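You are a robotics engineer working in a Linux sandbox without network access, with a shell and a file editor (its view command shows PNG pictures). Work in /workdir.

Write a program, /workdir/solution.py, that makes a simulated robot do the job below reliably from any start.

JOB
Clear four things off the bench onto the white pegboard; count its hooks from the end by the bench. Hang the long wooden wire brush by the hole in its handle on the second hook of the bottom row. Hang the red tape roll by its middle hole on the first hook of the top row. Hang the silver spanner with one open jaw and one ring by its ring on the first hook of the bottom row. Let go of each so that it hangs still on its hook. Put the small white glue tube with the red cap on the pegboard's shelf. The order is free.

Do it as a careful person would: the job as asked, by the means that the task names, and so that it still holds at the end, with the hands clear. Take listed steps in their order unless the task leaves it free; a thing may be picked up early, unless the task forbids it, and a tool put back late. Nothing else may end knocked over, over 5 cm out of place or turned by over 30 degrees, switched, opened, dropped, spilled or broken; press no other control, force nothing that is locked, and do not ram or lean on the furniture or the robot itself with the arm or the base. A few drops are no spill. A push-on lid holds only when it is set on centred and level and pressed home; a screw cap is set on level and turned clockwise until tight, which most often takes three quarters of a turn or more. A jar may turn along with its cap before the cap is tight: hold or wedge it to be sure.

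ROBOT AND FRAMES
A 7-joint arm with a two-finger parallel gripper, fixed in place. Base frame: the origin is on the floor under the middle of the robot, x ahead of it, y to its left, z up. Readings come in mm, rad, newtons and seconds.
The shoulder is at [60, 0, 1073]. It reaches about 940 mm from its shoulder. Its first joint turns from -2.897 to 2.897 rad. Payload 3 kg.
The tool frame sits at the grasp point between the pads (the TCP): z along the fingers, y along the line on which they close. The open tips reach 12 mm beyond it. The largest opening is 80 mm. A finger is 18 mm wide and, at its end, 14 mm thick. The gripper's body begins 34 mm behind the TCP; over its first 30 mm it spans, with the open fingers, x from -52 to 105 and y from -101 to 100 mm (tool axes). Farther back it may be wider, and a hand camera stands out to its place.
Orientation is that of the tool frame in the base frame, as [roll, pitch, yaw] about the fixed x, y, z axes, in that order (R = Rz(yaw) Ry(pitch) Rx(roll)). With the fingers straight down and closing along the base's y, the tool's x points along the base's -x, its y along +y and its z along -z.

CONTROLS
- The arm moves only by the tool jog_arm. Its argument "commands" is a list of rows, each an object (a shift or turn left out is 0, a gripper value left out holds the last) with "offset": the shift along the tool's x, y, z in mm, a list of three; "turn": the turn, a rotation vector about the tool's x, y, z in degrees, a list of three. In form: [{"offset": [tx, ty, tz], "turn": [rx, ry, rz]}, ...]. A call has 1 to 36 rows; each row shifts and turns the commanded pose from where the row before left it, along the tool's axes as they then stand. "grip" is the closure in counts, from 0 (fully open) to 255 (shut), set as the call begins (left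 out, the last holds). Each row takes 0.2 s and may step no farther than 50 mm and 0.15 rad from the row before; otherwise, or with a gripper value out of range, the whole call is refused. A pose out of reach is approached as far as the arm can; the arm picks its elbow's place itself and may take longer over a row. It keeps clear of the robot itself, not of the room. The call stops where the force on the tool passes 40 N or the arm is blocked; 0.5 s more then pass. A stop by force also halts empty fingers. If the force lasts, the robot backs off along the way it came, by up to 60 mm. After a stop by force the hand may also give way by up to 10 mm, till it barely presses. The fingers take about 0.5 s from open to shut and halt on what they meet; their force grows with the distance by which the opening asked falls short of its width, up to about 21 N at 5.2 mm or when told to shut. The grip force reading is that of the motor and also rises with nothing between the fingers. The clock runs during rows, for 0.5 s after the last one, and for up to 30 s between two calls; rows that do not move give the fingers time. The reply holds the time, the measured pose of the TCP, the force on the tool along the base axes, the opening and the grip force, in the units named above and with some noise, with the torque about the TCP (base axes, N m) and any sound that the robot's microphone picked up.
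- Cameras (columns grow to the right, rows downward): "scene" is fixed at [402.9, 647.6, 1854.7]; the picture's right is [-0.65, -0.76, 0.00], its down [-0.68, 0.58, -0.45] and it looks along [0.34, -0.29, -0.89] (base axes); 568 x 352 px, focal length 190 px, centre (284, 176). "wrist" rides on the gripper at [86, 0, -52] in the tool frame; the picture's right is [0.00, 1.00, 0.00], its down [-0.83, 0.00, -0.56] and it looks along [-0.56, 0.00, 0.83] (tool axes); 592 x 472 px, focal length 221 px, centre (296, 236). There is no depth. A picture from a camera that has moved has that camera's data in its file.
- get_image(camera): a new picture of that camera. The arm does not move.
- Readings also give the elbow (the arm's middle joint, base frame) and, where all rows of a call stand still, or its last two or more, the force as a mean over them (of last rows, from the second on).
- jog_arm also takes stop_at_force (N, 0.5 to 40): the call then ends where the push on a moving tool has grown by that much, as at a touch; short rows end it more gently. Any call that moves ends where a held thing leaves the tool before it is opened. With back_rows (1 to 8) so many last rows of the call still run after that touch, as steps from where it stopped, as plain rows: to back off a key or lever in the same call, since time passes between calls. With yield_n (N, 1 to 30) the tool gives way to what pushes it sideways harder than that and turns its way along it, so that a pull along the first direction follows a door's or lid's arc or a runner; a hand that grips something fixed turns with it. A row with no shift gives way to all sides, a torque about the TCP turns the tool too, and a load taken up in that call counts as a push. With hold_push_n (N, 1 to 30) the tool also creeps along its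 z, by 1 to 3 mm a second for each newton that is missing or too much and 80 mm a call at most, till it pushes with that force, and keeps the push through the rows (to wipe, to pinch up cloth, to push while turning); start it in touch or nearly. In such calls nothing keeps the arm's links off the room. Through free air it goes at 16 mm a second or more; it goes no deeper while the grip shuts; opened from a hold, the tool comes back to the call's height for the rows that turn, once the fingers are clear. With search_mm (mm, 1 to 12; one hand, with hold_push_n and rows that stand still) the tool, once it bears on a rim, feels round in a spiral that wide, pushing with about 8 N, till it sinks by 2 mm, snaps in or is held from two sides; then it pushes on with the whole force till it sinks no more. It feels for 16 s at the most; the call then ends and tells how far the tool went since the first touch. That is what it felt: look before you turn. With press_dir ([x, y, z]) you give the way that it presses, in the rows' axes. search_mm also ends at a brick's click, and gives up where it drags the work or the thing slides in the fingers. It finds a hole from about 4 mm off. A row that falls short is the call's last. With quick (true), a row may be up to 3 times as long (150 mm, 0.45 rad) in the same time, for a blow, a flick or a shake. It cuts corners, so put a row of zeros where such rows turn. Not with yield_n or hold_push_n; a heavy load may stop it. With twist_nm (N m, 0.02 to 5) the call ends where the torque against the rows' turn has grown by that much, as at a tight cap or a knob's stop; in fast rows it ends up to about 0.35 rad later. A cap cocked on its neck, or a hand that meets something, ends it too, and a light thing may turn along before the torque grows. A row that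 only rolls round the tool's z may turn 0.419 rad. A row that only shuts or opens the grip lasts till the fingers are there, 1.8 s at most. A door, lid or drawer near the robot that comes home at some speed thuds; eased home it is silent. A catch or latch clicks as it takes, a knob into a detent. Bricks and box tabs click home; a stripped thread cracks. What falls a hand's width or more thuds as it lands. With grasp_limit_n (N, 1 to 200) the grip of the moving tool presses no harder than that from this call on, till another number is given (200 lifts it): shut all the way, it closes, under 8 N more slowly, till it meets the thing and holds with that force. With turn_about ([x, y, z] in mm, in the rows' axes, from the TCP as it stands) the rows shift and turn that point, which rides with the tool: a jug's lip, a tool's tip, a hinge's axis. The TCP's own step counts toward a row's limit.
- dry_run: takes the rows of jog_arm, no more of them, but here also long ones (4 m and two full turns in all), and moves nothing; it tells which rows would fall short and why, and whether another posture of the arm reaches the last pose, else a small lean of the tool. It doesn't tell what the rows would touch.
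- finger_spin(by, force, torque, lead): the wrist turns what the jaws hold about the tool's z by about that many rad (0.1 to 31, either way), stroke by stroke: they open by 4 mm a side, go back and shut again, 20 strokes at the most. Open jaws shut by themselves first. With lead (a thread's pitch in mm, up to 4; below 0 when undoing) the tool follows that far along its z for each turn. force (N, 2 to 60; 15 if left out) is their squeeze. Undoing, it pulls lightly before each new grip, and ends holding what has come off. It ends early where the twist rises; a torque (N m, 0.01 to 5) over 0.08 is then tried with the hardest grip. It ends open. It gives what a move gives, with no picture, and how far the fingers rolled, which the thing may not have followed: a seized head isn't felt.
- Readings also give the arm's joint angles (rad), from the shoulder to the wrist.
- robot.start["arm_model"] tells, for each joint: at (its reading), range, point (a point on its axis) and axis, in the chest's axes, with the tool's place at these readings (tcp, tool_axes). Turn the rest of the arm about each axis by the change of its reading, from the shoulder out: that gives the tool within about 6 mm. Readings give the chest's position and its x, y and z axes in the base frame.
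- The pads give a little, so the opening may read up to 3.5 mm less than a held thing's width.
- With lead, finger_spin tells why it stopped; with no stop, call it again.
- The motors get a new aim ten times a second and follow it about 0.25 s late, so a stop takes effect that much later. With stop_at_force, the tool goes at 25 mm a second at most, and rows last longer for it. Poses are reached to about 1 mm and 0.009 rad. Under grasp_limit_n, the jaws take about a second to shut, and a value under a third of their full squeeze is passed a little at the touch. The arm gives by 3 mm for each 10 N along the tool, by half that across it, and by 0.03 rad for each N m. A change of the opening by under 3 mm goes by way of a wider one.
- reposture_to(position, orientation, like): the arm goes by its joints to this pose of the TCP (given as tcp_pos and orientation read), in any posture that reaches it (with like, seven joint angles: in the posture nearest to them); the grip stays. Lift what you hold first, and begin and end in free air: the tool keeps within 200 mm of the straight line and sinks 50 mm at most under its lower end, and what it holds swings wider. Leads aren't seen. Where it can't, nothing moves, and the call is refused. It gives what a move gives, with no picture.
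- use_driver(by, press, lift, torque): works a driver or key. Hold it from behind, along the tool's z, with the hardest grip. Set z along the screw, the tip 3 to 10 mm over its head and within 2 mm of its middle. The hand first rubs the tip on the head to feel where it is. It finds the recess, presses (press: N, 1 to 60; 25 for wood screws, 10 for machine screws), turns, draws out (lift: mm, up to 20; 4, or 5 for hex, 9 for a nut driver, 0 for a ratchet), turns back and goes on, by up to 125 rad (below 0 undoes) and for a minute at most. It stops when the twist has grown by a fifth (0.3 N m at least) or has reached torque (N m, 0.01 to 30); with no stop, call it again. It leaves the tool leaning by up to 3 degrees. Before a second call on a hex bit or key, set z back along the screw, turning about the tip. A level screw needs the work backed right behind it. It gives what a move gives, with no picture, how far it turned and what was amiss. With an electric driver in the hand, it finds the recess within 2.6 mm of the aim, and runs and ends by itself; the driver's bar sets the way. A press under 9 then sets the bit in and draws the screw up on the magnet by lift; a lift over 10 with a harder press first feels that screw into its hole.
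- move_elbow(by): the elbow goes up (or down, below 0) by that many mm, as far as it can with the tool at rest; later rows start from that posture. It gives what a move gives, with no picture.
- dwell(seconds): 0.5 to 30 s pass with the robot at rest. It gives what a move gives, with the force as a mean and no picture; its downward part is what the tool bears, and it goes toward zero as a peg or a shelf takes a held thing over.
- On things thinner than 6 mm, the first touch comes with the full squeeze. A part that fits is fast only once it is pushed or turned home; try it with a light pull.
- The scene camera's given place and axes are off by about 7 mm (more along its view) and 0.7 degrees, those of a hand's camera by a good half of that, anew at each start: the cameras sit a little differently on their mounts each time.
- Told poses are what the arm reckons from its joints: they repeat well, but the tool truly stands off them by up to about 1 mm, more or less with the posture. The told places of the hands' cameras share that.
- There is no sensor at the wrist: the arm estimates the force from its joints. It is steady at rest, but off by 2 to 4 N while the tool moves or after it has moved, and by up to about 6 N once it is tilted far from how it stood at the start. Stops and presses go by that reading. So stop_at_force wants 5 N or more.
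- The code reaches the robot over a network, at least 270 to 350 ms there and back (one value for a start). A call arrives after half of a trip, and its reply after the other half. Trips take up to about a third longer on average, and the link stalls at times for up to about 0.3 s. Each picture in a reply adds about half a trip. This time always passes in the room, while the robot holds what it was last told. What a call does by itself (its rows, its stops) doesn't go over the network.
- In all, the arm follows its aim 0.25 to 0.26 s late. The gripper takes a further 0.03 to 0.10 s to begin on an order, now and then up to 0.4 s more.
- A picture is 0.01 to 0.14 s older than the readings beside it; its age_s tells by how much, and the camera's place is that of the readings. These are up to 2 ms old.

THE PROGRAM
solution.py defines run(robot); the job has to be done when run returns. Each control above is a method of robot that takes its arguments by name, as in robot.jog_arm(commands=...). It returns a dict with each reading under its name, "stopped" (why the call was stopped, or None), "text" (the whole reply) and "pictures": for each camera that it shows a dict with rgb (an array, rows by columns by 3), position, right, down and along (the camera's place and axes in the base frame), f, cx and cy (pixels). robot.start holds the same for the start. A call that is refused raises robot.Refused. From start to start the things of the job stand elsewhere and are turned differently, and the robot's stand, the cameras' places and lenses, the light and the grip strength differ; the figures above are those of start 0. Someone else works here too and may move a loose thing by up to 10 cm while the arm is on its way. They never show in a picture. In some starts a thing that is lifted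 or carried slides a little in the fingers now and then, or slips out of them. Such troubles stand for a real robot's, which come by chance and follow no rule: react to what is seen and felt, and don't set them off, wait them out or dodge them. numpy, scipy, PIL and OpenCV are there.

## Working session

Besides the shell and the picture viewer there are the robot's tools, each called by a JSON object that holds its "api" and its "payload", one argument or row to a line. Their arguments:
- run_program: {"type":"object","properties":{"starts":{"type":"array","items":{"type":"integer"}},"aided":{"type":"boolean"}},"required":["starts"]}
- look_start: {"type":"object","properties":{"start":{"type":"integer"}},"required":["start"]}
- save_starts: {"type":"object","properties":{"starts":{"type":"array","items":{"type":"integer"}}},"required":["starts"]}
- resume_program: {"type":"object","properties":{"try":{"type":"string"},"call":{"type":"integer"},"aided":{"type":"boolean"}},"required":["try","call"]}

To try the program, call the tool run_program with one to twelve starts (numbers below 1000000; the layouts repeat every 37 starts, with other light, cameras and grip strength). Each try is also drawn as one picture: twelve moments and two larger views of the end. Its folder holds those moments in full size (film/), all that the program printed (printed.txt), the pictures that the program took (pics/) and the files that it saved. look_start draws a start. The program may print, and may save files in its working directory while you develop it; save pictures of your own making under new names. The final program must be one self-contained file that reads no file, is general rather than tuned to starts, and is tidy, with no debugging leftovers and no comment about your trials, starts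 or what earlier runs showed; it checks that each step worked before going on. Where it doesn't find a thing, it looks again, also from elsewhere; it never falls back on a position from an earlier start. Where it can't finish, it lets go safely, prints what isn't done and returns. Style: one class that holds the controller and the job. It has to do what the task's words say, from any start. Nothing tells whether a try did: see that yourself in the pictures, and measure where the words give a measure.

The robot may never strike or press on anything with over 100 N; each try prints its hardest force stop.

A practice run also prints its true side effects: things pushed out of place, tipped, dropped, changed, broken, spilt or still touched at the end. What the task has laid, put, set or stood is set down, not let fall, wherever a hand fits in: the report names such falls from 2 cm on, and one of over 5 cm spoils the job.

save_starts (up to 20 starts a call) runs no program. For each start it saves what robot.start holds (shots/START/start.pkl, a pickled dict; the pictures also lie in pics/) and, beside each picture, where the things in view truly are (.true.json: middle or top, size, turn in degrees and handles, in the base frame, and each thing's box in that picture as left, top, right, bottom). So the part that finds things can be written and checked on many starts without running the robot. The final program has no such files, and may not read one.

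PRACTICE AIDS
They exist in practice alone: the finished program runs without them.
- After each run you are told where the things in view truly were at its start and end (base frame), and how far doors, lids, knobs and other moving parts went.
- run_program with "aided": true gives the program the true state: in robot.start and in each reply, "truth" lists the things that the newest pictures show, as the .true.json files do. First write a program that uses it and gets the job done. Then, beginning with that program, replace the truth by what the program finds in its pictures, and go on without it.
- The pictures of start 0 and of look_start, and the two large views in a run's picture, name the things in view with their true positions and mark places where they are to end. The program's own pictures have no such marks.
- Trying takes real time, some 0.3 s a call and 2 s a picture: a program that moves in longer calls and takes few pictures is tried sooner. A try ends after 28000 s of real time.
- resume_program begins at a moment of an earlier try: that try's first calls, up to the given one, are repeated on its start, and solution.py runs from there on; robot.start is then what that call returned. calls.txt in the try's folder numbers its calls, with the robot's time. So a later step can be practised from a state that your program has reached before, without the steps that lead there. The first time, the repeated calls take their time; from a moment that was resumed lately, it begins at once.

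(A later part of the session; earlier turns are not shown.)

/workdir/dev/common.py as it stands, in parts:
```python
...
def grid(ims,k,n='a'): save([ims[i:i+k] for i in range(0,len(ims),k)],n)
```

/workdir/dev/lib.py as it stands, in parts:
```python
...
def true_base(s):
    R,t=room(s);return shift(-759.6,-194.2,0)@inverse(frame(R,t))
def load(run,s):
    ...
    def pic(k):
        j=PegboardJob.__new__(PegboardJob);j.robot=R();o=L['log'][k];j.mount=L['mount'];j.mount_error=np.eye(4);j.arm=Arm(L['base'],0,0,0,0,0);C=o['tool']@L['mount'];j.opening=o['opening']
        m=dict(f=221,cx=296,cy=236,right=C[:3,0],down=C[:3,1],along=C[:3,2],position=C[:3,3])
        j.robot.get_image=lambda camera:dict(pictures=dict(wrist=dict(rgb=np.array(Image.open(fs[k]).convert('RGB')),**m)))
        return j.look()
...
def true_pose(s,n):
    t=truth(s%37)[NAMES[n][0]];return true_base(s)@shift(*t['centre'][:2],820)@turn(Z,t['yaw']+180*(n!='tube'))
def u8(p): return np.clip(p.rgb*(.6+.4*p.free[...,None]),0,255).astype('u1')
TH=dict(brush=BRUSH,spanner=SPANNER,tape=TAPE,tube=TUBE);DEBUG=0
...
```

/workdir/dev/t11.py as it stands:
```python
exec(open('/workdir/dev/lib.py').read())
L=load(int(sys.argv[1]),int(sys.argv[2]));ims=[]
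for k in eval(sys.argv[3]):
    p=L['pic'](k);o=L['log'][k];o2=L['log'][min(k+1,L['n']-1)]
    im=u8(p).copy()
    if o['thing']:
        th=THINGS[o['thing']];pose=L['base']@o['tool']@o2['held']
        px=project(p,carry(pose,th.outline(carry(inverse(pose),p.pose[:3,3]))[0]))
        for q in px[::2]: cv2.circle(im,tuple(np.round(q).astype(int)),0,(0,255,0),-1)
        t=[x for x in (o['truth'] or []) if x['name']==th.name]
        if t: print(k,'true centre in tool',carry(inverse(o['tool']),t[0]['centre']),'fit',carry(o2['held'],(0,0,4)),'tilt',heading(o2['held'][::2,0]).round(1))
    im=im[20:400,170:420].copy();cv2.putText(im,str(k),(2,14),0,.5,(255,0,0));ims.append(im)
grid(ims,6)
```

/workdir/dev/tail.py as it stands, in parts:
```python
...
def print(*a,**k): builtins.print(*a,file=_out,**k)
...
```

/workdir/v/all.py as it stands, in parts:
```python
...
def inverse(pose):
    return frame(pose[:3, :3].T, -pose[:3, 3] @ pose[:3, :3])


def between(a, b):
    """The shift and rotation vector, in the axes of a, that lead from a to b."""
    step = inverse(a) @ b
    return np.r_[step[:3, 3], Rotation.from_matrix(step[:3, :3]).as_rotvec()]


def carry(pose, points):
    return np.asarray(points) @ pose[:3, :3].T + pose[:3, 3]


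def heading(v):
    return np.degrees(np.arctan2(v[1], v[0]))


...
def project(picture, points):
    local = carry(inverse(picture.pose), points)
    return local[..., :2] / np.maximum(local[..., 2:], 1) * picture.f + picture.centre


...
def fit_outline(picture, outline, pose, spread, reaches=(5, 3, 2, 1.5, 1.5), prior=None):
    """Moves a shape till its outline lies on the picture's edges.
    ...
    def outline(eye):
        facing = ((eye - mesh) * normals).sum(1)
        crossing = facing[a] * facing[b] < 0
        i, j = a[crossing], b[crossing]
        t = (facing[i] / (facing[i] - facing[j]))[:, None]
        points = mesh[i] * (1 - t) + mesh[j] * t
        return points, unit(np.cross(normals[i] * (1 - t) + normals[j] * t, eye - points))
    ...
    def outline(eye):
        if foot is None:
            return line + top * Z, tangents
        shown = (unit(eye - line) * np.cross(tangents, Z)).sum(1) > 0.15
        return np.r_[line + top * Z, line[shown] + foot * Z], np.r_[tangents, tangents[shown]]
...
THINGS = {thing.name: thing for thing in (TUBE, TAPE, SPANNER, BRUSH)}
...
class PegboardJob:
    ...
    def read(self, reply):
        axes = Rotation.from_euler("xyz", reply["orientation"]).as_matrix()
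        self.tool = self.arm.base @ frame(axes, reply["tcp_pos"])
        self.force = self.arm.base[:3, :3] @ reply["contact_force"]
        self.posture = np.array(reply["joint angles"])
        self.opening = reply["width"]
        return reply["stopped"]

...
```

View /workdir/v/a.png

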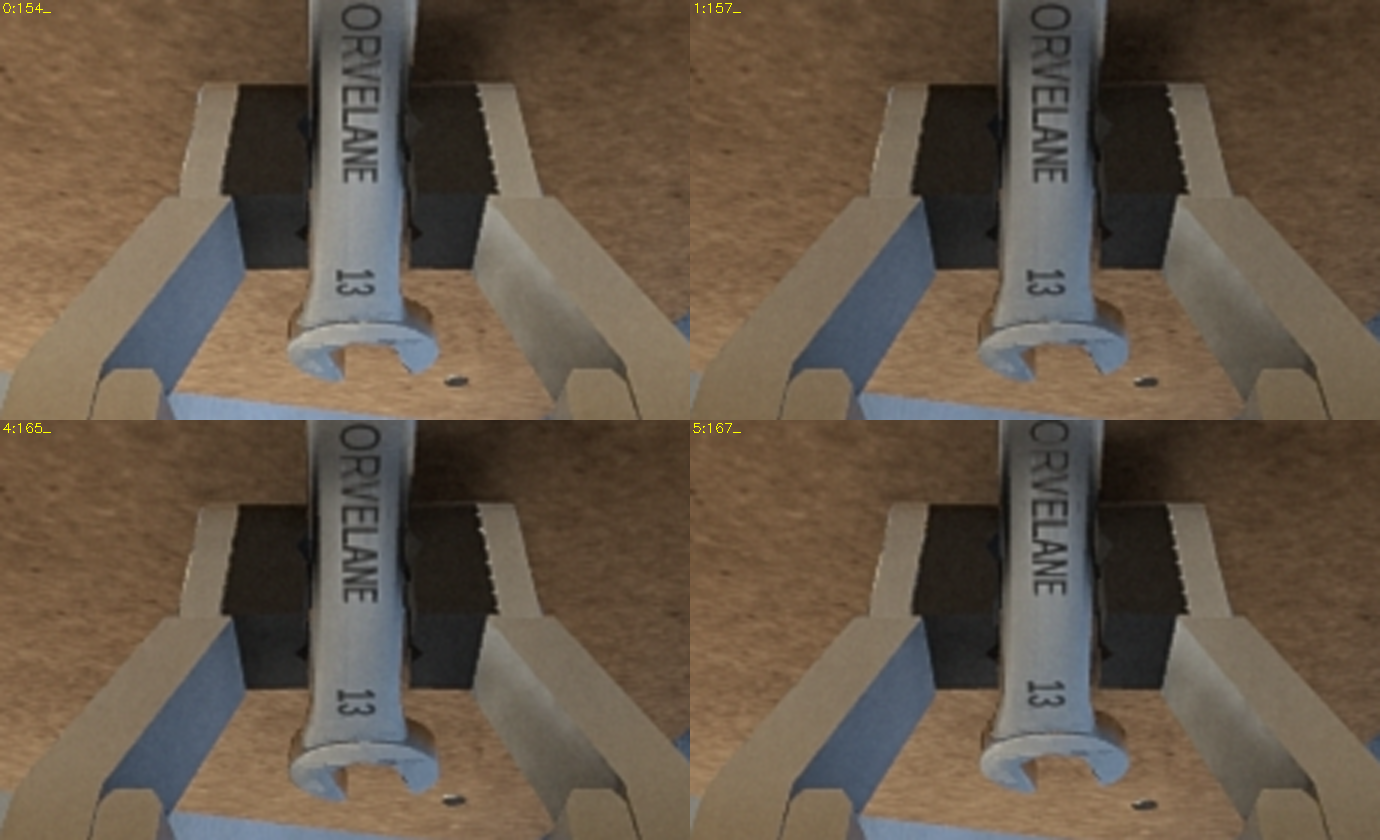

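```bash
cd /workdir && sed -i "s/j.opening=o\['opening'\]/j.opening=o['opening'];j.tool=L['base']@o['tool']/" dev/lib.py && python - <<'E'
import re
s=open('/workdir/dev/lib.py').read()
s=s.replace("m=dict(f=221,cx=296,cy=236,","m=dict(f=L.get('f',221),cx=296,cy=236,")
open('/workdir/dev/lib.py','w').write(s)
E
cat runs/017_start26/pics/$(ls runs/017_start26/pics | head -3 | tail -1 | sed 's/png/json/') 2>/dev/null | head -c 600; python dev/t11.py 17 26 '[49,50,52,54,55,56,57,58,59,60,61,63]'
```

```text
{"position": [254.4, -2.3, 1358.2], "right": [-0.0009, 1.0, 0.0002], "down": [0.8271, 0.0007, 0.562], "along": [0.562, 0.0007, -0.8271], "f": 221.0, "cx": 296.0, "cy": 236.0, "age_s": 0.035}49 true centre in tool [17.11  1.33 18.42] fit [16.01 -0.99 21.33] tilt 12.9
50 true centre in tool [16.64  1.09 18.37] fit [17.79 -0.86 25.68] tilt 16.4
52 true centre in tool [16.58  2.19 18.09] fit [18.31 -0.86 27.13] tilt 16.5
54 true centre in tool [16.1   1.47 17.98] fit [18.81 -0.8  26.96] tilt 16.0
55 true centre in tool [17.52  0.89 16.24] fit [19.38 -0.24 21.33] tilt 24.9
56 true centre in tool [17.35  0.96 15.35] fit [21.19  0.04 17.52] tilt 28.5
57 true centre in tool [17.34  0.97 16.28] fit [25.81  0.27 17.53] tilt 33.2
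58 true centre in tool [16.85  1.34 16.35] fit [18.96  0.02 11.76] tilt 22.4
59 true centre in tool [17.29  0.79 14.04] fit [13.13 -0.14  7.66] tilt 8.0
60 true centre in tool [16.89  0.62  8.35] fit [11.86 -0.06  4.51] tilt -5.7
61 true centre in tool [15.36  0.7   4.83] fit [12.61  0.1   1.44] tilt -13.2
63 true centre in tool [14.91  1.01  2.04] fit [6.09 0.2  1.4 ] tilt -28.4
```

View /workdir/v/a.png

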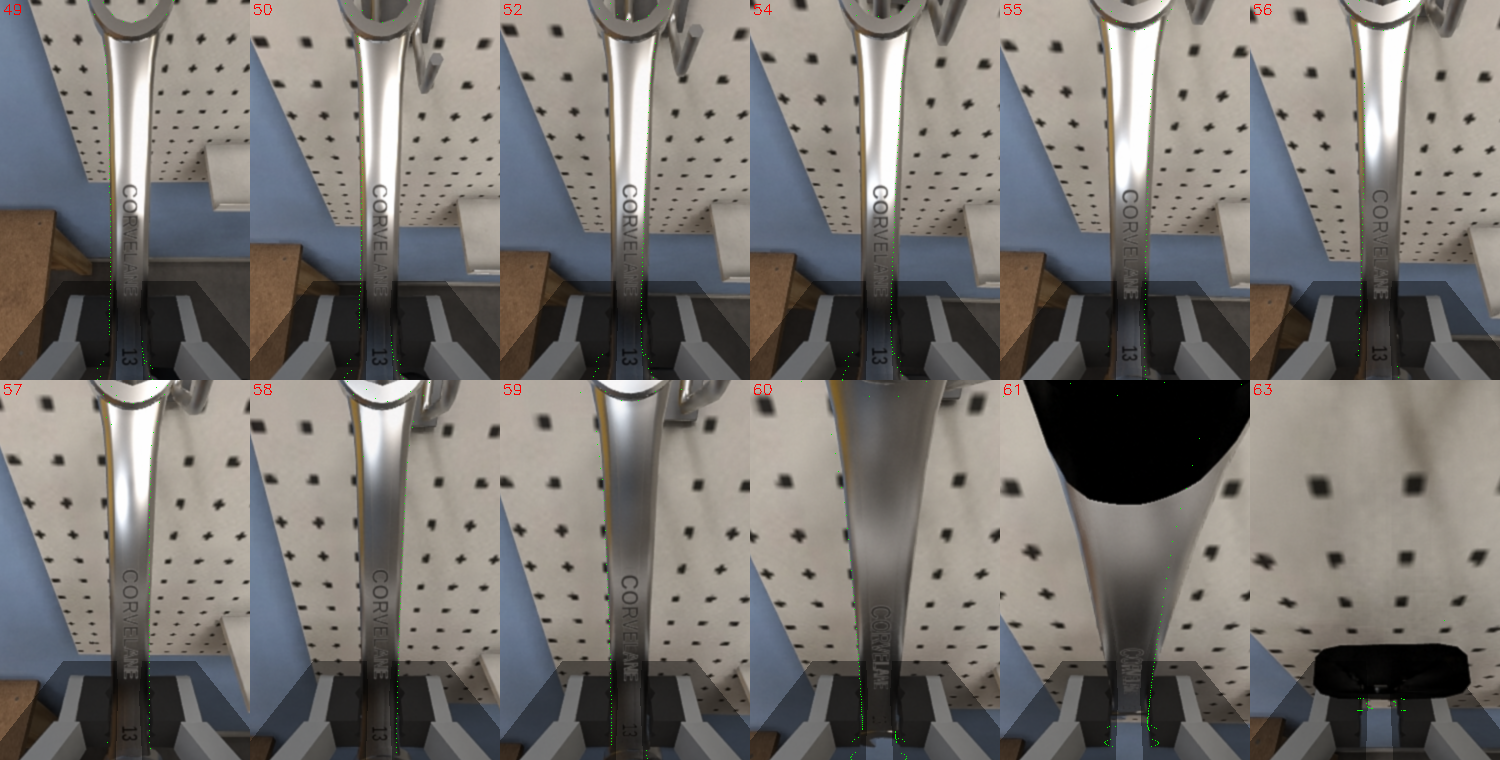

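```bash
cd /workdir
cat runs/017_start26/printed.txt | head; ls runs/017_start26; grep -n -B3 -A1 "shut 0" runs/017_start1/out.txt | cut -c1-200; grep -n "hold" runs/017_start26/out.txt | head -12 | cut -c1-120; python - <<'E'
exec(open('/workdir/dev/lib.py').read())
for s in range(37):
    print(s,*[f"{n} {true_pose(s,n)[0,3]:5.0f} {true_pose(s,n)[1,3]:4.0f} {heading(true_pose(s,n)[:3,0]):5.0f} |" for n in TH], 'base',true_base(s)[:2,3].round(), round(heading(true_base(s)[:3,0])))
E
```

```text
calls.txt
film
film.png
log.pkl
out.txt
pics
printed.txt
solution.py
19-sunk [ 4.11  6.29  0.1   0.   -0.   -0.  ]
20-<25@110> <26@114> <27@117> <28@120> spanner 0.86/0.86 0.79/0.61 wire brush 0.69/0.82 0.57/0.55 <29@125> still 0.84 [0.27 0.25] spanner 0.85/0.84 0.75/0.56 take Grip(x=-3, yaw=0, lean=-8, skew=0) [ 
21-down [ 0.41  0.17 -0.53 -0.   -0.   -0.  ] [-0.9 -0.2  2.7]
22:shut 0.0
23-the fingers missed the spanner
20:<25@151> hold [ 0.55  1.1  -1.   -0.   -0.   -0.  ] 0.89 [-0.8 -0.9 -2.7] [0.79]
21:<26@153> hold [ 0.11  0.22 -0.07  0.    0.   -0.  ] 0.9 [-3.1 -1.6 -2.1] [0.9]
22:<27@155> hold [ 0.01  0.07 -0.01  0.   -0.   -0.  ] 0.9 [-1.5 -1.6 -1.5] [0.89]
23:<28@157> hold [ 0.03 -0.   -0.    0.   -0.   -0.  ] 0.92 [-0.1 -1.1 -3. ] [0.94]
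24:<29@159> hold [ 0.03  0.03 -0.    0.   -0.   -0.  ] 0.88 [-1.8 -1.1 -1.1] [0.94]
25:<30@161> hold [ 0.02  0.04 -0.02 -0.    0.   -0.  ] 0.88 [-1.6 -0.7 -1.4] [0.92]
27:<31@163> hold [ 0.03 -0.06  0.01 -0.   -0.   -0.  ] 0.87 [-1.3 -0.5 -1.2] [0.9]
50:<49@261> hold [-2.72  1.   -8.42  0.    0.05 -0.01] 0.76 [-1.9 -1.2 -3.3] [0.33]
51:<50@263> hold [ 2.46 -0.12 -3.83 -0.    0.06 -0.01] 0.66 [-2.  -0.9 -2.3] [0.39]
52:<51@265> hold [ 0.6   0.04 -1.06 -0.   -0.01 -0.  ] 0.66 [-0.7 -0.6 -3.6] [0.35]
53:<52@267> hold [ 0.3  -0.   -0.19  0.    0.01 -0.  ] 0.65 [-1.9 -1.3 -2.4] [0.34]
54:<53@269> hold [-0.05  0.    0.05  0.   -0.    0.  ] 0.66 [-1.7 -1.7 -1.8] [0.32]
0 brush  -683  258  -117 | spanner   -98  302   108 | tape  -322  354    79 | tube  -540  386   -80 | base [-760. -194.] 0
1 brush  -426  201  -148 | spanner  -106  182   154 | tape  -250  370   126 | tube  -533  341  -114 | base [-710. -294.] 0
2 brush  -510  384   102 | spanner  -119  387    41 | tape  -254  369     1 | tube  -337  371   -11 | base [-710. -244.] 0
3 brush  -479  164    14 | spanner  -254  242     0 | tape  -142  335    28 | tube  -344  325  -176 | base [-810. -194.] 0
4 brush  -467  219   155 | spanner  -277  294   114 | tape  -161  340    -9 | tube  -539  324    -4 | base [-760. -294.] 45
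5 brush  -660  306   -58 | spanner   -41  370  -115 | tape  -448  366    -4 | tube  -535  295    62 | base [-710. -194.] 0
6 brush  -551  231  -110 | spanner   -37  298  -124 | tape  -240  312  -159 | tube  -443  335   -53 | base [-710. -294.] 0
7 brush  -609  263   -82 | spanner   -62  394    54 | tape  -233  382  -112 | tube  -486  315    65 | base [-610. -294.] 0
8 brush  -576  254   115 | spanner  -103  202  -122 | tape  -249  243   -12 | tube  -388  301  -161 | base [-610. -394.] 0
9 brush  -490  206   180 | spanner   -78  356  -161 | tape  -255  297   -93 | tube  -515  290    70 | base [-710. -244.] 0
10 brush  -646  256  -100 | spanner  -234  244  -144 | tape  -207  363    84 | tube  -405  176  -134 | base [-610. -294.] 45
11 brush  -562  364   130 | spanner   -50  215   142 | tape  -273  270    59 | tube  -348  395  -145 | base [-760. -194.] 0
12 brush  -514  241    58 | spanner  -144  374   120 | tape  -250  312     1 | tube  -366  326   132 | base [-760. -244.] 0
13 brush  -637  204   -29 | spanner  -301  395     6 | tape  -156  295  -154 | tube  -648  381   151 | base [-760. -194.] 0
14 brush  -611  340   -42 | spanner  -212  174   164 | tape  -274  280   116 | tube  -319  374   171 | base [-710. -294.] 0
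15 brush  -431  273   124 | spanner   -64  193    12 | tape  -239  364   178 | tube  -564  330   115 | base [-760. -194.] 0
16 brush  -523  302   -88 | spanner  -206  247   -79 | tape  -310  283   -30 | tube  -626  359  -155 | base [-710. -244.] 0
17 brush  -623  175  -156 | spanner  -172  172   -30 | tape  -157  368   180 | tube  -433  258   170 | base [-760. -244.] 0
18 brush  -541  230   -59 | spanner   -86  216   -80 | tape  -213  279    81 | tube  -355  159  -114 | base [-760. -244.] 0
19 brush  -633  289  -144 | spanner  -262  254    -8 | tape  -241  386   137 | tube  -443  250  -141 | base [-760. -194.] 0
20 brush  -413  246     1 | spanner   -77  299  -169 | tape  -231  302    92 | tube  -701  219   178 | base [-760. -294.] 0
21 brush  -432  422    87 | spanner  -158  188     6 | tape  -332  390    59 | tube  -522  315   -51 | base [-710. -294.] 0
22 brush  -617  262     2 | spanner   -65  170   172 | tape  -260  353  -103 | tube  -251  242   158 | base [-760. -194.] 0
23 brush  -622  328  -140 | spanner   -84  312   -17 | tape  -322  361  -171 | tube  -436  317    40 | base [-810. -194.] 0
24 brush  -644  269   -36 | spanner   -31  187    93 | tape  -311  305   -38 | tube  -377  394  -161 | base [-810. -194.] 45
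25 brush  -611  295    36 | spanner  -250  158   176 | tape  -142  248   152 | tube  -376  334    53 | base [-760. -195.] 45
26 brush  -527  184  -152 | spanner  -100  284   100 | tape  -172  400   177 | tube  -321  144   160 | base [-560. -244.] 0
27 brush  -698  269   115 | spanner  -137  225  -125 | tape  -288  377    25 | tube  -477  339    94 | base [-810. -244.] 45
28 brush  -583  240  -178 | spanner   -87  353  -107 | tape  -240  353  -115 | tube  -626  325    18 | base [-760. -194.] 0
29 brush  -612  334    75 | spanner   -73  257   -55 | tape  -203  384   -93 | tube  -383  253    28 | base [-760. -244.] 0
30 brush  -398  202   -24 | spanner  -100  217   -37 | tape  -454  383     1 | tube  -621  338  -174 | base [-610. -394.] 0
31 brush  -622  336   158 | spanner   -62  317    63 | tape  -275  373  -151 | tube  -340  344    90 | base [-760. -244.] 45
32 brush  -634  305   125 | spanner  -130  273  -143 | tape  -461  369  -130 | tube  -525  146  -153 | base [-760. -195.] 45
33 brush  -411  348   -76 | spanner   -75  341  -149 | tape  -237  347   136 | tube  -642  332   -52 | base [-760. -244.] 0
34 brush  -578  371  -154 | spanner   -59  288  -130 | tape  -278  388   115 | tube  -453  230  -104 | base [-710. -294.] 45
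35 brush  -596  375   168 | spanner  -261  379  -173 | tape  -415  379    13 | tube  -373  146    -2 | base [-810. -244.] 0
36 brush  -501  297  -172 | spanner  -310  142     3 | tape  -200  303   -44 | tube  -488  386    18 | base [-710. -244.] 0
```

```bash
cd /workdir && python - <<'E'
exec(open('/workdir/dev/lib.py').read())
L=load(17,1);ks=[k for k,o in enumerate(L['log']) if o['why']=='deliver'];print(ks,list(L['placed']))
ims=[]
for k,n in zip(ks,L['placed']):
    p=L['pic'](k);th=THINGS[n]
    pose,sh=fit_outline(p,th.outline,L['placed'][n],(10,10,10,.3,.3,.3),(12,8,5,3,2,1.5,1.5));print(n,sh,between(L['placed'][n],pose))
    im=u8(p).copy()
    for q in project(p,carry(pose,th.outline(carry(inverse(pose),p.pose[:3,3]))[0]))[::2]: cv2.circle(im,tuple(np.round(q).astype(int)),1,(0,255,0),-1)
    ims.append(im)
grid(ims,2)
E
```

```text
[13, 25, 49, 69] ['glue tube', 'tape roll', 'spanner', 'wire brush']
glue tube 0.7774844638805027 [-7.76  0.89 -2.13 -0.23 -0.02 -0.07]
tape roll 0.7474608035723646 [ 0.47  0.89 -0.28  0.03 -0.02 -0.05]
spanner 0.7727039764734377 [ 0.3   1.15 -1.22  0.12  0.   -0.  ]
wire brush 0.9454555041834111 [-0.55 -0.45 -0.7  -0.02 -0.    0.  ]
```

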